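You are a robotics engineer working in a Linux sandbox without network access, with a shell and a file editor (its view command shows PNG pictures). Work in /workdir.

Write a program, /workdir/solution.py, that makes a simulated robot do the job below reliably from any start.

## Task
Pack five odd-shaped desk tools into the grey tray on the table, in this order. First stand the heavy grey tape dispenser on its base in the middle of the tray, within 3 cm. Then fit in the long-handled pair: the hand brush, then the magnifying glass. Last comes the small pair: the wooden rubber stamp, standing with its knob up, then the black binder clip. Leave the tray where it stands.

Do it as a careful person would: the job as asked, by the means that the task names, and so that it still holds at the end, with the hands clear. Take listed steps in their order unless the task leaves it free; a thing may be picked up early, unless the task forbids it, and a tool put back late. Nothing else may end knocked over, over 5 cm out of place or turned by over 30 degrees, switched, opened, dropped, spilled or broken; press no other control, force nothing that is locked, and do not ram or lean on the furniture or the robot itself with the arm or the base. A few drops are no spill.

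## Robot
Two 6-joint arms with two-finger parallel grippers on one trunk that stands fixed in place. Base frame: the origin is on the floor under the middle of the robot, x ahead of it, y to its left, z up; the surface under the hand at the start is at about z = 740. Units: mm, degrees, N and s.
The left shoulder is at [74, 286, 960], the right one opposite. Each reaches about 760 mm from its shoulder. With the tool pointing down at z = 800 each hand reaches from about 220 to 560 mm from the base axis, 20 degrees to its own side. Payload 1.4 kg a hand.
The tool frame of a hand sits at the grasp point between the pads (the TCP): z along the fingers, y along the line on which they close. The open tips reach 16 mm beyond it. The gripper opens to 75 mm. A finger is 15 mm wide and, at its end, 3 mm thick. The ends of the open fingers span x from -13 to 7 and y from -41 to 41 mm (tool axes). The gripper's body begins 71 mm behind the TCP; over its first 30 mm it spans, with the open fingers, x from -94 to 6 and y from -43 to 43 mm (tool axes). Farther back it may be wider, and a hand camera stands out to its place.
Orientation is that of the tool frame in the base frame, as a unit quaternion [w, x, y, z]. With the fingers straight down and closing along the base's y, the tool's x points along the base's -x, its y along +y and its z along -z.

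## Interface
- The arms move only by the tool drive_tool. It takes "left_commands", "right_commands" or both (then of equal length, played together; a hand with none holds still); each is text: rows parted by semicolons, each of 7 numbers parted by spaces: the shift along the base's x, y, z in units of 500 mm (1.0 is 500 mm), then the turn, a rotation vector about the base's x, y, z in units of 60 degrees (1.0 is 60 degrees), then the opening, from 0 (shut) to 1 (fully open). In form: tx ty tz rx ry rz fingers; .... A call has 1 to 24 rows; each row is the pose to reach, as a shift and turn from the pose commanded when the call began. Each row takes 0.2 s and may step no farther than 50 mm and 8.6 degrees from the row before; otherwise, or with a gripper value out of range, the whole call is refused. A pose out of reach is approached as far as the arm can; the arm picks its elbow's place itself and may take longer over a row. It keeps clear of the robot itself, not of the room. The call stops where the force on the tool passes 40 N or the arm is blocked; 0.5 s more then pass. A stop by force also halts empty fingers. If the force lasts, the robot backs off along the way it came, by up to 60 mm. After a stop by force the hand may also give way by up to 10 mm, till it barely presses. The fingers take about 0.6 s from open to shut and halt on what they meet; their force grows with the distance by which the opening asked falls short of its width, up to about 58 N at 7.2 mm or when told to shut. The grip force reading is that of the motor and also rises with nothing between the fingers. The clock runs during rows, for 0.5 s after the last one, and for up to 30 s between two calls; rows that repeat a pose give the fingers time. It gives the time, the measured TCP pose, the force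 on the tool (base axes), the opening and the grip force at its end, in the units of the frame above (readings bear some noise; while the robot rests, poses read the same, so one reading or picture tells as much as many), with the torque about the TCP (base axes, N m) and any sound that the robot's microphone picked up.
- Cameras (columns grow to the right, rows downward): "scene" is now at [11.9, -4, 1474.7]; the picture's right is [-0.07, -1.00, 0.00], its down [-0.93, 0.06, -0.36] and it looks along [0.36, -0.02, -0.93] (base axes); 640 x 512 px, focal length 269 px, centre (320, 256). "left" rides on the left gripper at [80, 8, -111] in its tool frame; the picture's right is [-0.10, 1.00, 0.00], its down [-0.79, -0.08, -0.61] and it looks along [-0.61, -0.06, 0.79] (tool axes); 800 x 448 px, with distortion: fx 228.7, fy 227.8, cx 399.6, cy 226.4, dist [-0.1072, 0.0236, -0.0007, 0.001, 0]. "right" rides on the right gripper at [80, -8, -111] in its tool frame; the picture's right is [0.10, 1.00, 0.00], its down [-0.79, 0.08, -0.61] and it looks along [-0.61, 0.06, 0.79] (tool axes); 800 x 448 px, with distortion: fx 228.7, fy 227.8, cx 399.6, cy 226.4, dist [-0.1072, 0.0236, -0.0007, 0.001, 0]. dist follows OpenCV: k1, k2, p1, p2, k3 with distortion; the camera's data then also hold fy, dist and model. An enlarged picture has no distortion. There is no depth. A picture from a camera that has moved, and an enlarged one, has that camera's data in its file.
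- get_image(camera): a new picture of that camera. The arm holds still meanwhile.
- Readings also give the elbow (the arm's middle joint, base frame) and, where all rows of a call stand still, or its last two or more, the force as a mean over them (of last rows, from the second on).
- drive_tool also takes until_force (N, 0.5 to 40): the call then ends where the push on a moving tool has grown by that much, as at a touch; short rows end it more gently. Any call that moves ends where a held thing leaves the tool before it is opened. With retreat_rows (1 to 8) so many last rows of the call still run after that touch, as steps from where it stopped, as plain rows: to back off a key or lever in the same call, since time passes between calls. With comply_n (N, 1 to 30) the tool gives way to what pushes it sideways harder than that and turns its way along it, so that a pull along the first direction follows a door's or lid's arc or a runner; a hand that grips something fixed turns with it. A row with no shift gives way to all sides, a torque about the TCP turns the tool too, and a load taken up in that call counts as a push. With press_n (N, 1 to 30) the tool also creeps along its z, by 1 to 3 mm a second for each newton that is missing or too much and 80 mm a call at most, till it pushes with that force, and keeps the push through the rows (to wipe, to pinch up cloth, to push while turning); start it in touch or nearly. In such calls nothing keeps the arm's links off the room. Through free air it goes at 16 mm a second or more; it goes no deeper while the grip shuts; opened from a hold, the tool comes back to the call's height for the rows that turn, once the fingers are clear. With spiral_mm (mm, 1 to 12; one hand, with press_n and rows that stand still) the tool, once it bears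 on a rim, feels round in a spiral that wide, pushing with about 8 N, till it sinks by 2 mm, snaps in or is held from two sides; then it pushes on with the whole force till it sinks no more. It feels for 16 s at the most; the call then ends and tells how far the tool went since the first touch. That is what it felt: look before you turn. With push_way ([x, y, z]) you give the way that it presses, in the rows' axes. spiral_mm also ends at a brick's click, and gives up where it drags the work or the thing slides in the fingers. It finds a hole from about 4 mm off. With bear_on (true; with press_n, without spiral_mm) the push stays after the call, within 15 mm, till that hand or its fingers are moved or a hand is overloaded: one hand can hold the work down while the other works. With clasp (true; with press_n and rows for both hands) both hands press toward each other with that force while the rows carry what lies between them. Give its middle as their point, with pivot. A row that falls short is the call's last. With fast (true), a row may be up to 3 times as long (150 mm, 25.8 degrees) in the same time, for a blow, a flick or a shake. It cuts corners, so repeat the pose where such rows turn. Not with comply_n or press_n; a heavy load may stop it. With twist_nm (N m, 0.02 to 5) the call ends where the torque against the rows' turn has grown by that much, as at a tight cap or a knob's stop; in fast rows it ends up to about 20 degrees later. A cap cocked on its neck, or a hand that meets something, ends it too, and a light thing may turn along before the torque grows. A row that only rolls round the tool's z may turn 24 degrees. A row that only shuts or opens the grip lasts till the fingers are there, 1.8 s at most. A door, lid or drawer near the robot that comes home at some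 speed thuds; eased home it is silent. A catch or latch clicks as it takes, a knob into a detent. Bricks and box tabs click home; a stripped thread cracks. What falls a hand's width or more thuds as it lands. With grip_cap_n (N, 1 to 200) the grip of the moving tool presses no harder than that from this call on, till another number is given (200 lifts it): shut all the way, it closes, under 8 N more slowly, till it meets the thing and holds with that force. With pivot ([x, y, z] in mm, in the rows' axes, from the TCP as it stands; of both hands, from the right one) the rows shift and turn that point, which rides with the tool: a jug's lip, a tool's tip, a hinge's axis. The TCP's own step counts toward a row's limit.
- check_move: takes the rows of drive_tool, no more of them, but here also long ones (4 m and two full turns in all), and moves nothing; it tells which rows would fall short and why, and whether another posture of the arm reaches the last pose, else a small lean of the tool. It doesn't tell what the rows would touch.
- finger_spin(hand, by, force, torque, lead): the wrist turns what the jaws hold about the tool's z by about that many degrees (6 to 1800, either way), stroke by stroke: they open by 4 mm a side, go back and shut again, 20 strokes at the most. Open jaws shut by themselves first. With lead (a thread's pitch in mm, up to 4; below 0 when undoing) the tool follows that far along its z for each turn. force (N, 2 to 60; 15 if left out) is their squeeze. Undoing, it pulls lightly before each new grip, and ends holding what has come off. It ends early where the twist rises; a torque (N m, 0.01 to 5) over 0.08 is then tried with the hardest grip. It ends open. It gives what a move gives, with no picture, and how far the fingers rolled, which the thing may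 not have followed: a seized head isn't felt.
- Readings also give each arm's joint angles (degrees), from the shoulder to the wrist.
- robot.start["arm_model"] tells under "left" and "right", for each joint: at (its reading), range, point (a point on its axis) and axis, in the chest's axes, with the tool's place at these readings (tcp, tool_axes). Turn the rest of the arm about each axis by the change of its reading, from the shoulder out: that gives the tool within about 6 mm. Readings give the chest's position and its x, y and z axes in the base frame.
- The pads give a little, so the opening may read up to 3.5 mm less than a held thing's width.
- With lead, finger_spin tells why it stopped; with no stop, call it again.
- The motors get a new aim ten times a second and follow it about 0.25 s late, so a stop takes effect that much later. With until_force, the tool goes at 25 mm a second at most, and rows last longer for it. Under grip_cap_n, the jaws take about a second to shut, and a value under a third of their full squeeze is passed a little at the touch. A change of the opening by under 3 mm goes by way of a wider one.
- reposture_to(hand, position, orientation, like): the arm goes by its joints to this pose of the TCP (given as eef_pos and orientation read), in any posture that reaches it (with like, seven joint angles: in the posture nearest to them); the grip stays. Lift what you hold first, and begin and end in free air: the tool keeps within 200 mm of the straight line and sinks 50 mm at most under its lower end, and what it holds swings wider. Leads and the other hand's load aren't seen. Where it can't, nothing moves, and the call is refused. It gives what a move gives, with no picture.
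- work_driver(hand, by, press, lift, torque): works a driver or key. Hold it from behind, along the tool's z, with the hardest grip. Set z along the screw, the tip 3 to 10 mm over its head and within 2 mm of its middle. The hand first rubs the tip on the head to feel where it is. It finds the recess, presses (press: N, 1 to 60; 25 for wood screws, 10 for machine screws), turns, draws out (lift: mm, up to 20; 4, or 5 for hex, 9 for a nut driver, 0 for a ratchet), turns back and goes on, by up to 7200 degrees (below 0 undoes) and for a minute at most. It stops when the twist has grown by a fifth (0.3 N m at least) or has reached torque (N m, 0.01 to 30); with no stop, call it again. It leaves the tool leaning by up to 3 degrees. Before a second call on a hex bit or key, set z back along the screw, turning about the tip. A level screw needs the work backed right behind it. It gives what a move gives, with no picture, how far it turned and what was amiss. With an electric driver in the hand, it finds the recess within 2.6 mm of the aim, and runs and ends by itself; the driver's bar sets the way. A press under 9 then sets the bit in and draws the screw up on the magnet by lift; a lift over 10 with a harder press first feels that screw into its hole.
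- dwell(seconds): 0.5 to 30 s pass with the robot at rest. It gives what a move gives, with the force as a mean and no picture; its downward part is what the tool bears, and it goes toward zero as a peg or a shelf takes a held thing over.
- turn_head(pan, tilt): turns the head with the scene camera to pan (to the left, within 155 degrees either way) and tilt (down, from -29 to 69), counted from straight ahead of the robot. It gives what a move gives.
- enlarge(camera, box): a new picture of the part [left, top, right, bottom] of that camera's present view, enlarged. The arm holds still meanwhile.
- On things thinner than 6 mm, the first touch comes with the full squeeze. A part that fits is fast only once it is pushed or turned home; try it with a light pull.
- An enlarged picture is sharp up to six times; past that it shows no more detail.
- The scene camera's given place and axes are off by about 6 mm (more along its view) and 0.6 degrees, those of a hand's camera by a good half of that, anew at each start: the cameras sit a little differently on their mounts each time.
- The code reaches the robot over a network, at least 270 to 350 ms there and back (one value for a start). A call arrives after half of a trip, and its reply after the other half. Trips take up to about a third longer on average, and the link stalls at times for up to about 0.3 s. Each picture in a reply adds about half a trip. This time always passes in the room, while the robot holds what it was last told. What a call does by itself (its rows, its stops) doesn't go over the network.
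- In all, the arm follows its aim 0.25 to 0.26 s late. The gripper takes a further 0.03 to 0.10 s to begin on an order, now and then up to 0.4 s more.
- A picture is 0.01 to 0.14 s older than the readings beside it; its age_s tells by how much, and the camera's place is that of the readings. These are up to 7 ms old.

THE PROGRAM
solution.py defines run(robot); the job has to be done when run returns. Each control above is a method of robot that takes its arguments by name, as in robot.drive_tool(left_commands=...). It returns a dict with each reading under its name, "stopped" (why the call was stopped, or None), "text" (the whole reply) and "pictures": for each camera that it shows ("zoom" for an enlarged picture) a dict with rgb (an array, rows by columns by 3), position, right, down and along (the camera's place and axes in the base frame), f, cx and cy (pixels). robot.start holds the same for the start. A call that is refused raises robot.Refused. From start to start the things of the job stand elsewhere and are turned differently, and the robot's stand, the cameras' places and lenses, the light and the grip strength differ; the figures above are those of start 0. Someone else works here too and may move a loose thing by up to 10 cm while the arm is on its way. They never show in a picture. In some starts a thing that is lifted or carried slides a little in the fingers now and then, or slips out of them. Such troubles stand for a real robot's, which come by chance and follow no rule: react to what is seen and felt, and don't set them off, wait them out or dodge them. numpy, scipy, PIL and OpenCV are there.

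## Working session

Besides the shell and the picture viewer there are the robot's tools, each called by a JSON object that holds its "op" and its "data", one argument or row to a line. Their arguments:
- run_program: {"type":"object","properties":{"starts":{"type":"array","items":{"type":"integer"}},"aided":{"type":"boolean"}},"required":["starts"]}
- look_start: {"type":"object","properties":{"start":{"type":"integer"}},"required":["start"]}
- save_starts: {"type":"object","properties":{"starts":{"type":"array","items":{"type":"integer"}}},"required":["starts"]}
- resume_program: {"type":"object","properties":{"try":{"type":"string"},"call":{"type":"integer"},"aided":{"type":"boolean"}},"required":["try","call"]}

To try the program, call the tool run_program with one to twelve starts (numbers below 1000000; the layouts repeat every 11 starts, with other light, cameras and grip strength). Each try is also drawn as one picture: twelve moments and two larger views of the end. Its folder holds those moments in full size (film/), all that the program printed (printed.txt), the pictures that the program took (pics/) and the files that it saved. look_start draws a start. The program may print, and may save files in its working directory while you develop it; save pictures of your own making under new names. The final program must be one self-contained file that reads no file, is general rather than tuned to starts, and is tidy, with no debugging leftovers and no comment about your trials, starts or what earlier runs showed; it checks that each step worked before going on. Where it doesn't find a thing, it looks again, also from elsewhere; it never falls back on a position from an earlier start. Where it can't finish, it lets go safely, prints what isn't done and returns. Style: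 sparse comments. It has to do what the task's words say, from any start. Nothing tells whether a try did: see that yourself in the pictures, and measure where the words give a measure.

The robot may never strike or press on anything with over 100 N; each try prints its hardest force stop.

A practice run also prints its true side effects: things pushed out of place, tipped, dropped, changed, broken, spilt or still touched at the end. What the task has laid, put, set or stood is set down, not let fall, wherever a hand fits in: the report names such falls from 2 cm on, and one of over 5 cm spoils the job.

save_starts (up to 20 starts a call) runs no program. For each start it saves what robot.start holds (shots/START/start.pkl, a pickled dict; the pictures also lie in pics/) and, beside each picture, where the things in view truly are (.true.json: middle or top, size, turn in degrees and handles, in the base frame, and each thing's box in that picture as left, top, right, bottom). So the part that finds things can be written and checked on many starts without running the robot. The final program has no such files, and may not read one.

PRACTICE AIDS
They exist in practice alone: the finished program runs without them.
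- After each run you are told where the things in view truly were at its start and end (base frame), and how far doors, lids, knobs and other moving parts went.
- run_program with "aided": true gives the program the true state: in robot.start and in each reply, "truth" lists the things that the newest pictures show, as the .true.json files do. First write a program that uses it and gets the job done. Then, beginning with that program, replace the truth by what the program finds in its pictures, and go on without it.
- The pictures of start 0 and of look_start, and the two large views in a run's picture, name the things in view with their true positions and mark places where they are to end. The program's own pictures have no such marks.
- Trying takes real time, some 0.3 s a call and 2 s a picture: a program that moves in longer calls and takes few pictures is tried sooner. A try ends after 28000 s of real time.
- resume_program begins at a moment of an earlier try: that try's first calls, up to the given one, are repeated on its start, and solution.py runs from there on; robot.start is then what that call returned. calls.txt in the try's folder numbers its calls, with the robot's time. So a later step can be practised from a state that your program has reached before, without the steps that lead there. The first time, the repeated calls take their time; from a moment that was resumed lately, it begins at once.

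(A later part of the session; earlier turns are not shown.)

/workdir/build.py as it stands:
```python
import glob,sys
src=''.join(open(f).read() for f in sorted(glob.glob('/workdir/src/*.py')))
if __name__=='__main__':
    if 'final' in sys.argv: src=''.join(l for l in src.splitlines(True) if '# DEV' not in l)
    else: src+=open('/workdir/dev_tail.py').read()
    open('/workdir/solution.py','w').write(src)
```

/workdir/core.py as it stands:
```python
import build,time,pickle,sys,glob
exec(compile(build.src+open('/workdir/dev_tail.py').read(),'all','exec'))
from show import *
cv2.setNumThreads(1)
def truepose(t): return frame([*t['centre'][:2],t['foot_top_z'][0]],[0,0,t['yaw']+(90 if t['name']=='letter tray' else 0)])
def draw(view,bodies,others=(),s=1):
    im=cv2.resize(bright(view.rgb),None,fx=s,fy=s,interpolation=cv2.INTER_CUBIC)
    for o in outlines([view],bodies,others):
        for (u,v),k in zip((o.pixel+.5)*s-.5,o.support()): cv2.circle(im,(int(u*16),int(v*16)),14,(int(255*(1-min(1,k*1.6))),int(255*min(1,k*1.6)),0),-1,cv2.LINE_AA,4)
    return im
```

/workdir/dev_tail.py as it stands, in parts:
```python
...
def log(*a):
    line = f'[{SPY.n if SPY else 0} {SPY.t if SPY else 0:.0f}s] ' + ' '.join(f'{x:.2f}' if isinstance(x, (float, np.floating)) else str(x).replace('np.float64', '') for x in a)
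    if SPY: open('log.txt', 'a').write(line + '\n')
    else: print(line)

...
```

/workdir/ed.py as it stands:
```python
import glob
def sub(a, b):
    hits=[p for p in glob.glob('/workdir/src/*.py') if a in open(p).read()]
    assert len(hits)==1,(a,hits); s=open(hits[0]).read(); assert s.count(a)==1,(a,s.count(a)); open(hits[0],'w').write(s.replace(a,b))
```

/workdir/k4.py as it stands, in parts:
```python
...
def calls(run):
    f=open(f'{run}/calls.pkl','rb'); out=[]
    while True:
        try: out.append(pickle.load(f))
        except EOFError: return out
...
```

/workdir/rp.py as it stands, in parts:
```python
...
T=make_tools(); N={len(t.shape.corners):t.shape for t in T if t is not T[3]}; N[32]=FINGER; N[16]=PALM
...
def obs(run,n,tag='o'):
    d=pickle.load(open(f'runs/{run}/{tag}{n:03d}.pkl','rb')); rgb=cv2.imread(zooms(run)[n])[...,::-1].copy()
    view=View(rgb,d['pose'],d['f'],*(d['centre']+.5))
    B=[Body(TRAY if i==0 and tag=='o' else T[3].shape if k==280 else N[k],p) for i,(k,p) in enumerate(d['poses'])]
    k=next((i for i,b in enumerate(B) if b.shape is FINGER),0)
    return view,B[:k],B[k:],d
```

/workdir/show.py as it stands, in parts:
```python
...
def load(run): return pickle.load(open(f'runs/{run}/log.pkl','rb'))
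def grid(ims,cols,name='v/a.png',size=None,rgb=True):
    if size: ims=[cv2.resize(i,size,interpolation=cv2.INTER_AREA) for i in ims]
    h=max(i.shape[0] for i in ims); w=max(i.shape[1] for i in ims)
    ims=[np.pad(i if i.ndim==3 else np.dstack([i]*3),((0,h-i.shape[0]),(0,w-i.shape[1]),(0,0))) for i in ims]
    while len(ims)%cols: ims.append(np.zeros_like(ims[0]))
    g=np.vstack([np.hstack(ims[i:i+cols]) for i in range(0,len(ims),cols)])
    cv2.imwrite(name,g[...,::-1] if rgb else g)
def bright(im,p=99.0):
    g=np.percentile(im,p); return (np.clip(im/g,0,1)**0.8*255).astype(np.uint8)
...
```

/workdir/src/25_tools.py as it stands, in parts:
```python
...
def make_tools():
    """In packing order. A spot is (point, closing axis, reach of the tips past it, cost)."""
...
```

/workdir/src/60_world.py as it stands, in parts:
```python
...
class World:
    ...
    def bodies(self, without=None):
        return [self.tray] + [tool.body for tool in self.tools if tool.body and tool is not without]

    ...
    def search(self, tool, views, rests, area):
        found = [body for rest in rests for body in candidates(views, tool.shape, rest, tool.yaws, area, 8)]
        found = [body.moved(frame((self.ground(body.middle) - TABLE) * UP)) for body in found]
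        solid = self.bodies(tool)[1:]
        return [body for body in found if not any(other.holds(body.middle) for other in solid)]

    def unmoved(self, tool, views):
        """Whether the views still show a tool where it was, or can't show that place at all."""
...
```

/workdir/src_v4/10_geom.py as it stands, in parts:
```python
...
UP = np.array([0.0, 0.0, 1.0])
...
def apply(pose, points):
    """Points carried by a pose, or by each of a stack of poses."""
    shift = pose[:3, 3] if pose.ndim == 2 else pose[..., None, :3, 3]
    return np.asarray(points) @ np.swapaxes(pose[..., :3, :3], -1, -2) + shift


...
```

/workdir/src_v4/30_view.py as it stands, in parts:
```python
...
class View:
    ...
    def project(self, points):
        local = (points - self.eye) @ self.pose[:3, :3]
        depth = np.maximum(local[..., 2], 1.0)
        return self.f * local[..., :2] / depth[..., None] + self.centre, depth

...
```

```bash
cd /workdir; ls runs/024_start95/pics | head -60 | tr '\n' ' '; ls runs/024_start95/*.jpg | tr '\n' ' '; cat rp.py show.py truth.py
```

```text
000_left.json 000_left.png 000_right.json 000_right.png 000_scene.json 000_scene.png 005_scene.json 005_scene.png 006_zoom.json 006_zoom.png 007_zoom.json 007_zoom.png 008_zoom.json 008_zoom.png 010_zoom.json 010_zoom.png 012_zoom.json 012_zoom.png 014_zoom.json 014_zoom.png 015_zoom.json 015_zoom.png 016_zoom.json 016_zoom.png 018_zoom.json 018_zoom.png 019_zoom.json 019_zoom.png 020_zoom.json 020_zoom.png 025_zoom.json 025_zoom.png 028_zoom.json 028_zoom.png 035_zoom.json 035_zoom.png 043_zoom.json 043_zoom.png 044_zoom.json 044_zoom.png 045_zoom.json 045_zoom.png 050_zoom.json 050_zoom.png 052_zoom.json 052_zoom.png 060_zoom.json 060_zoom.png 065_zoom.json 065_zoom.png 070_zoom.json 070_zoom.png 080_zoom.json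 080_zoom.png 093_zoom.json 093_zoom.png 097_zoom.json 097_zoom.png 098_zoom.json 098_zoom.png runs/024_start95/i027.jpg runs/024_start95/i047.jpg runs/024_start95/i092.jpg runs/024_start95/o013.jpg runs/024_start95/o015.jpg runs/024_start95/o019.jpg runs/024_start95/o021.jpg runs/024_start95/o039.jpg runs/024_start95/o041.jpg runs/024_start95/o055.jpg runs/024_start95/o064.jpg runs/024_start95/o075.jpg runs/024_start95/o084.jpg runs/024_start95/o086.jpg runs/024_start95/o112.jpg runs/024_start95/o116.jpg runs/024_start95/o122.jpg runs/024_start95/o136.jpg runs/024_start95/o140.jpg runs/024_start95/o146.jpg runs/024_start95/o161.jpg runs/024_start95/o165.jpg runs/024_start95/o171.jpg runs/024_start95/o186.jpg runs/024_start95/o190.jpg runs/024_start95/o196.jpg """load a saved observation: raw picture, view, bodies"""
from core import *
T=make_tools(); N={len(t.shape.corners):t.shape for t in T if t is not T[3]}; N[32]=FINGER; N[16]=PALM
def zooms(run):
    f=open(f'runs/{run}/calls.pkl','rb'); ns=[]
    while True:
        try: n,name,kw,r=pickle.load(f)
        except EOFError: break
        if name=='enlarge': ns.append(n)
    return dict(zip(ns,sorted(glob.glob(f'runs/{run}/pics/*_zoom.png'))))
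def obs(run,n,tag='o'):
    d=pickle.load(open(f'runs/{run}/{tag}{n:03d}.pkl','rb')); rgb=cv2.imread(zooms(run)[n])[...,::-1].copy()
    view=View(rgb,d['pose'],d['f'],*(d['centre']+.5))
    B=[Body(TRAY if i==0 and tag=='o' else T[3].shape if k==280 else N[k],p) for i,(k,p) in enumerate(d['poses'])]
    k=next((i for i,b in enumerate(B) if b.shape is FINGER),0)
    return view,B[:k],B[k:],d
import cv2,numpy as np,pickle
def load(run): return pickle.load(open(f'runs/{run}/log.pkl','rb'))
def grid(ims,cols,name='v/a.png',size=None,rgb=True):
    if size: ims=[cv2.resize(i,size,interpolation=cv2.INTER_AREA) for i in ims]
    h=max(i.shape[0] for i in ims); w=max(i.shape[1] for i in ims)
    ims=[np.pad(i if i.ndim==3 else np.dstack([i]*3),((0,h-i.shape[0]),(0,w-i.shape[1]),(0,0))) for i in ims]
    while len(ims)%cols: ims.append(np.zeros_like(ims[0]))
    g=np.vstack([np.hstack(ims[i:i+cols]) for i in range(0,len(ims),cols)])
    cv2.imwrite(name,g[...,::-1] if rgb else g)
def bright(im,p=99.0):
    g=np.percentile(im,p); return (np.clip(im/g,0,1)**0.8*255).astype(np.uint8)
def project(p,X):
    d=np.asarray(X,float)-p['position']; z=d@p['along']
    return np.stack([p['cx']+p['f']*(d@p['right'])/z,p['cy']+p.get('fy',p['f'])*(d@p['down'])/z],-1)
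def rect(p,o,ax,ay,xr,yr,s=4,step=10,gridon=True):
    xs=np.arange(xr[0],xr[1],1/s); ys=np.arange(yr[1],yr[0],-1/s)
    X=np.array(o,float)+xs[None,:,None]*np.array(ax,float)+ys[:,None,None]*np.array(ay,float)
    uv=project(p,X).astype(np.float32)
    im=bright(cv2.remap(p['rgb'],uv[...,0]-.5,uv[...,1]-.5,cv2.INTER_CUBIC)).copy()
    if gridon:
      for x in range(int(np.ceil(xr[0]/step))*step,xr[1],step):
        for y in range(int(np.ceil(yr[0]/step))*step,yr[1],step):
            u,v=int(round((x-xr[0])*s)),int(round((yr[1]-y)*s))
            cv2.circle(im,(u,v),2 if x%50==0 and y%50==0 else 1,(255,0,0) if x and y else (0,0,255),-1)
        if x%20==0: cv2.putText(im,str(x),(int((x-xr[0])*s)-10,12),0,.4,(255,0,255),1)
      for y in range(int(np.ceil(yr[0]/step))*step,yr[1],step):
        if y%20==0: cv2.putText(im,str(y),(0,int((yr[1]-y)*s)+4),0,.4,(255,0,255),1)
    return im
def T(l): return {t['name']:t for t in l['truth'] if 'centre' in t}
import json,pickle,glob
def truth(n):
    out={}
    for c in ('scene','left','right'):
        for t in json.load(open(f'shots/{n}/pics/000_{c}.true.json'))['things']:
            k=t['name']+('_top' if 'top' in t else '')
            out.setdefault(k,t)
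    return out
if __name__=='__main__':
  for n in range(20):
    s=pickle.load(open(f'shots/{n}/start.pkl','rb'))
    print('---',n,s['left_eef_pos'],s['right_eef_pos'],s['chest position'],s['head pan, tilt'],s['scene']['position'] if 'scene' in s else s['pictures']['scene']['position'])
    for k,t in truth(n).items():
        if 'size' in t: print('  ',k,t.get('centre',t.get('top')),t['size'],t['yaw'],t.get('tilt'),t.get('handles',''))
```

```bash
cd /workdir; cat > b1.py <<'EOF'
from rp import *
def brushpose(d,sign):
    t=d['truth']['hand brush']; y=d['truth']['letter tray']; return t,y
ims=[]
for run,n in (('024_start95',122),('024_start96',108),('024_start96',110),('024_start104',104),('024_start104',106),('024_start94',None)):
    if n is None: continue
    view,B,parts,d=obs(run,n)
    b=[x for x in B if x.shape is T[1].shape][0]
    px=view.project(apply(b.pose,b.shape.corners))[0]; lo=np.maximum(px.min(0)-30,0).astype(int); hi=np.minimum(px.max(0)+30,view.size).astype(int)
    im=draw(view,[b],parts,2); raw=cv2.resize(bright(view.rgb),None,fx=2,fy=2,interpolation=cv2.INTER_CUBIC)
    c=np.hstack([raw[2*lo[1]:2*hi[1],2*lo[0]:2*hi[0]],im[2*lo[1]:2*hi[1],2*lo[0]:2*hi[0]]]); ims.append(c); print(d['truth']['hand brush'])
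grid(ims[:4],2)
EOF
python b1.py
```

```text
{'name': 'hand brush', 'centre': [410.0, 161.0, 758.0], 'size': [284.0, 36.0, 78.0], 'yaw': -12.0, 'tilt': 90, 'foot_top_z': [740.0, 776.0], 'handles': [[332.0, 203.0, 758.0]]}
{'name': 'hand brush', 'centre': [374.0, 198.0, 758.0], 'size': [284.0, 36.0, 78.0], 'yaw': -1.0, 'tilt': 90, 'foot_top_z': [740.0, 776.0], 'handles': [[290.0, 224.0, 758.0]]}
{'name': 'hand brush', 'centre': [374.0, 198.0, 758.0], 'size': [284.0, 36.0, 78.0], 'yaw': -1.0, 'tilt': 90, 'foot_top_z': [740.0, 776.0], 'handles': [[290.0, 224.0, 758.0]]}
{'name': 'hand brush', 'centre': [337.0, 173.0, 758.0], 'size': [284.0, 36.0, 78.0], 'yaw': -4.0, 'tilt': 90, 'foot_top_z': [740.0, 776.0], 'handles': [[251.0, 154.0, 758.0]]}
{'name': 'hand brush', 'centre': [337.0, 173.0, 758.0], 'size': [284.0, 36.0, 78.0], 'yaw': -4.0, 'tilt': 90, 'foot_top_z': [740.0, 776.0], 'handles': [[251.0, 154.0, 758.0]]}
```

View /workdir/v/a.png

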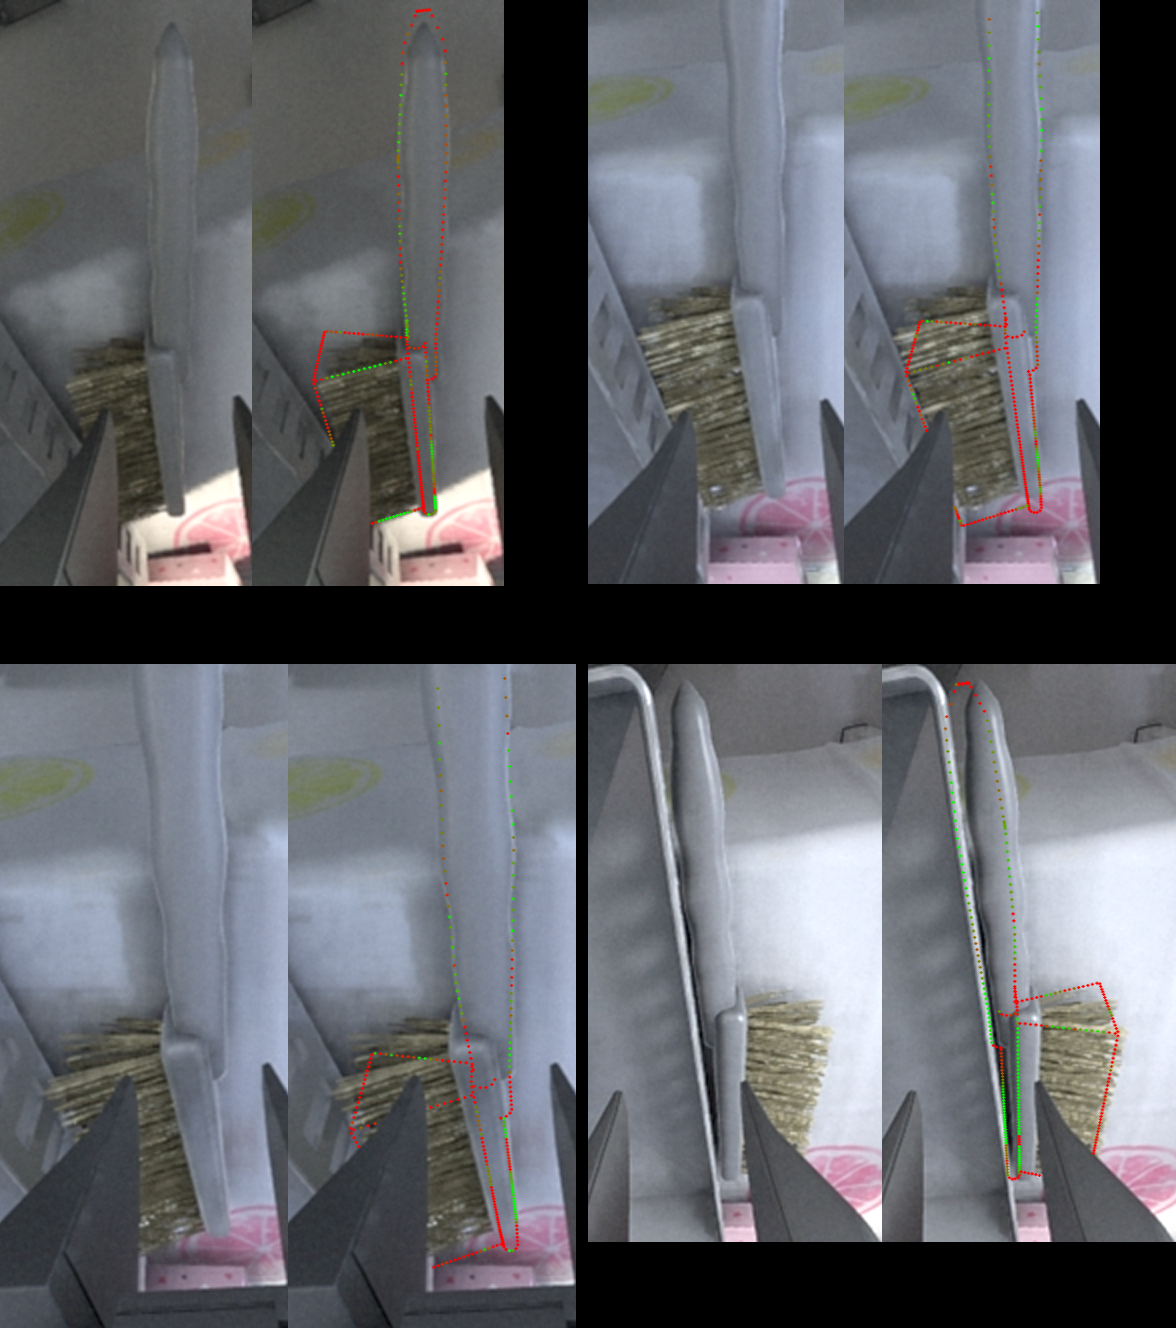

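```bash
cd /workdir; cat > s3.py <<'EOF'
import glob,pickle,numpy as np,re
for d in sorted(glob.glob('runs/0[012]*_start*')):
    try: f=open(d+'/calls.pkl','rb')
    except: continue
    C=[]
    while True:
        try: C.append(pickle.load(f))
        except EOFError: break
    for i,(n,name,kw,r) in enumerate(C):
        if name!='drive_tool': continue
        side='left' if 'left_commands' in kw else 'right'
        rows=np.array([x.split() for x in kw[side+'_commands'].split(';')],float)
        prev=[c for c in C[:i] if side+'_gripper_width' in c[3]]
        if not prev: continue
        p=prev[-1][3]
        if rows[-1,6]==0 and p[side+'_gripper_width']>10 and p[side+'_gripper_force']>20 and r[side+'_gripper_width']<p[side+'_gripper_width']-8:
            print(d[5:],n,'w',p[side+'_gripper_width'],r[side+'_gripper_width'],'z',p[side+'_eef_pos'][2],r[side+'_eef_pos'][2],'rows',len(rows),'dt',round(r['t']-p['t'],1),r['stopped'],[k for k in r if 'left' not in k[:5] and 'right' not in k[:6] and k not in('t','stopped','chest position','chest axes','head pan, tilt')])
EOF
python s3.py | cut -c1-250
```

```text
014_start44 95 w 16.3 0.0 z 756.0 853.5 rows 7 dt 2.2 None []
014_start44 114 w 16.3 0.0 z 758.1 831.1 rows 8 dt 2.2 stopped in row 8 (left hand): the held thing left the tool; the commanded pose is now the measured one ['stopped in row 8 (left hand)']
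014_start45 31 w 57.8 0.0 z 765.6 864.1 rows 7 dt 3.0 stopped in row 7 (right hand): the held thing left the tool; the commanded pose is now the measured one ['stopped in row 7 (right hand)']
017_start58 96 w 16.5 0.0 z 756.8 854.4 rows 7 dt 2.7 None []
023_start93 201 w 16.3 0.0 z 759.6 844.8 rows 7 dt 2.8 stopped in row 7 (left hand): the held thing left the tool; the commanded pose is now the measured one ['stopped in row 7 (left hand)']
024_start95 28 w 60.8 0.0 z 780.1 862.5 rows 7 dt 2.7 None []
```

```bash
cd /workdir; cat > s4.py <<'EOF'
import glob,re,numpy as np,collections
D=collections.defaultdict(list)
for d in sorted(glob.glob('runs/02[234]*_start*')):
    L=open(d+'/log.txt').read().splitlines(); cur=None; inj=False
    for i,l in enumerate(L):
        m=re.search(r'\] plan (\w+ \w+)',l)
        if m: cur=m.group(1)
        if 'INJECTED '+str(cur) in l: inj=cur
        m=re.search(r'\] target ([\d.-]+) ([\d.-]+)',l)
        if m:
            s=re.search(cur[:2]+r':([\d.]+)/(\d+)',L[i-1]); bad='trouble' in L[i+1]
            D[cur,inj==cur,bad].append((float(s.group(1)) if s else 0,float(m.group(1)),float(m.group(2))))
for k in sorted(D):
    a=np.array(D[k]); print(k,len(a),'share',np.percentile(a[:,0],[0,10,50,100]).round(2),'merit',np.percentile(a[:,1],[0,10,50,100]).round(2),'else-merit',np.percentile(a[:,2]-a[:,1],[0,50,90,100]).round(2))
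EOF
python s4.py
```

```text
('binder clip', False, False) 37 share [0.28 0.34 0.38 0.48] merit [0.57 0.63 0.67 0.78] else-merit [-0.71 -0.13 -0.05 -0.01]
('binder clip', False, True) 1 share [0.01 0.01 0.01 0.01] merit [0.01 0.01 0.01 0.01] else-merit [0.76 0.76 0.76 0.76]
('binder clip', True, False) 12 share [0.2  0.21 0.29 0.38] merit [0.41 0.42 0.57 0.67] else-merit [-0.29 -0.08 -0.04 -0.04]
('binder clip', True, True) 5 share [0.04 0.06 0.13 0.19] merit [0.04 0.06 0.13 0.19] else-merit [0.26 0.32 0.39 0.41]
('hand brush', False, False) 50 share [0.3  0.32 0.36 0.45] merit [0.3  0.32 0.4  0.55] else-merit [-0.3  -0.15 -0.03  0.04]
('hand brush', True, False) 30 share [0.2  0.21 0.26 0.41] merit [0.25 0.25 0.31 0.47] else-merit [-0.25 -0.05  0.03  0.09]
('hand brush', True, True) 15 share [0.04 0.05 0.13 0.2 ] merit [0.04 0.05 0.17 0.31] else-merit [-0.02  0.09  0.2   0.23]
('magnifying glass', False, False) 42 share [0.49 0.58 0.63 0.69] merit [0.69 0.82 0.9  0.98] else-merit [-0.7  -0.24 -0.12  0.  ]
('magnifying glass', False, True) 2 share [0.04 0.05 0.07 0.1 ] merit [0.11 0.11 0.11 0.11] else-merit [0.52 0.67 0.79 0.82]
('rubber stamp', False, False) 38 share [0.28 0.33 0.43 0.53] merit [0.56 0.57 0.71 0.79] else-merit [-0.58 -0.41 -0.29 -0.11]
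('rubber stamp', True, False) 20 share [0.3  0.32 0.38 0.56] merit [0.54 0.57 0.64 0.83] else-merit [-0.53 -0.34 -0.27 -0.16]
('rubber stamp', True, True) 1 share [0.04 0.04 0.04 0.04] merit [0.04 0.04 0.04 0.04] else-merit [0.79 0.79 0.79 0.79]
('tape dispenser', False, False) 54 share [0.27 0.42 0.48 0.56] merit [0.5  0.7  0.74 0.84] else-merit [-0.65 -0.34 -0.24 -0.17]
('tape dispenser', False, True) 4 share [0.03 0.04 0.06 0.1 ] merit [0.03 0.04 0.08 0.11] else-merit [0.48 0.64 0.71 0.71]
```

```bash
cd /workdir; cat > /tmp/p4.py <<'EOF'
import sys; sys.path.insert(0,'/workdir')
from ed import sub
sub("""        moved = [tool for tool in self.tools if not (tool.body and self.unmoved(tool, views))]
""", """        moved = [tool for tool in self.tools if tool.mirages or not (tool.body and self.unmoved(tool, views))]
""")
sub("""            k = tools.index(target)
            merit = self.merit(target, [view], bodies[k + 1], self.bodies(target) + parts)
""", """            merit = self.merit(target, [view], bodies[tools.index(target) + 1], self.bodies(target) + parts)
""")
sub("if marks[k][0] < 0.2 or elsewhere > merit + 0.15:", "if merit < max(0.2, elsewhere - 0.15):")
sub("""              ((-35, 0, 60), UP, 8, 1)],
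             [(90, 0, 0), (-90, 0, 0)]),""", """              ((-35, 0, 60), UP, 8, 1), ((25, 0, 20), across, 13, 4)],
             [(90, 0, 0), (-90, 0, 0), (180, 0, -4.7)]),""")
EOF
python /tmp/p4.py; cat > /tmp/q.py <<'EOF'
import sys; sys.path.insert(0,'/workdir')
from core import *
t=make_tools()[1]
for r in t.rests:
    p=apply(r,t.shape.cloud); print(r[:3,3], apply(r,t.shape.middle), [p[(np.abs(t.shape.cloud[:,0]-x)<15),2].min().round(1) for x in (-120,-60,0,60,125)])
EOF
python /tmp/q.py; sed -n '/def observe/,$p' src/60_world.py
```

```text
[0. 0. 0.] [-1.2  0.  36.9] [np.float64(55.2), np.float64(51.4), np.float64(0.0), np.float64(0.0), np.float64(0.0)]
[ 0.  0. 18.] [ -1.2 -36.9  18. ] [np.float64(8.0), np.float64(7.4), np.float64(0.0), np.float64(0.0), np.float64(0.0)]
[ 0.  0. 18.] [-1.2 36.9 18. ] [np.float64(8.0), np.float64(7.4), np.float64(0.0), np.float64(0.0), np.float64(0.0)]
[ 0.   0.  68.4] [-3.1  0.  31.6] [np.float64(0.3), np.float64(0.8), np.float64(2.4), np.float64(4.1), np.float64(0.7)]
    def observe(self, arm, rough, target=None):
        """Take a picture from the hand; from it, correct the hand's pose and the places of things near it.
        The target is the tool that it goes for. Gives the view and the parts of the hand."""
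        view = arm.picture()
        if arm.held:
            self.feel(arm, view)
        pose = arm.pose
        view, pivot = view.at(pose @ view.pose), pose[:3, 3]
        parts = arm.parts(pose) + ([arm.held.moved(pose)] if arm.held else [])
        elsewhere = self.strayed(target, view, parts) if target else 0

        tools = [tool for tool in self.tools if tool.body]
        sigma = np.sqrt(np.square(DRIFT * rough) + np.diag(arm.spread))
        own = [np.zeros(6)] + [np.array([1, 1, 0.1, 0.1, 0.1, 1]) * (3 if tool is target else 1.5) for tool in tools]
        state = align([view], self.bodies(), pivot, sigma, parts)[0]
        state, bodies = refine([view], self.bodies(), pivot, sigma, parts, (2.5, 1.6, 1.2), state, own)
        motion = inv(about(pivot, state[:3], state[3:]))
        view, parts = view.at(motion @ view.pose), [part.moved(motion) for part in parts]
        share, length = support([view], bodies, parts)
        marks = [support([view], [body], parts + [b for b in bodies if b is not body]) for body in bodies[1:]]
        log("observe", arm.side, state, share, *(f"{t.name[:2]}:{m[0]:.2f}/{m[1]:.0f}" for t, m in zip(tools, marks) if m[1]))  # DEV
        sketch(view, bodies + parts)  # DEV

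        if target:
            merit = self.merit(target, [view], bodies[tools.index(target) + 1], self.bodies(target) + parts)
            log("target", merit, elsewhere)  # DEV
            if merit < max(0.2, elsewhere - 0.15):
                target.mirages.append(target.body)
                arm.puzzle(f"the {target.name} isn't where it was")
        if length < 80:
            return view, parts
        if share < 0.18:
            arm.puzzle(f"the {arm.side} hand's camera doesn't show what was expected")
        arm.locate(motion @ pose)
        log("error", arm.error, arm.rest)  # DEV
        for tool, body, (share, length) in zip(tools, bodies[1:], marks):
            if share > 0.22 and length > tool.shape.radius * 3:
                tool.body = body
        return view, parts
```

```bash
cd /workdir; python - <<'EOF'
from ed import sub
sub(", ((25, 0, 20), across, 13, 4)],", "],")
EOF
python build.py
```

```text
(no output)
```

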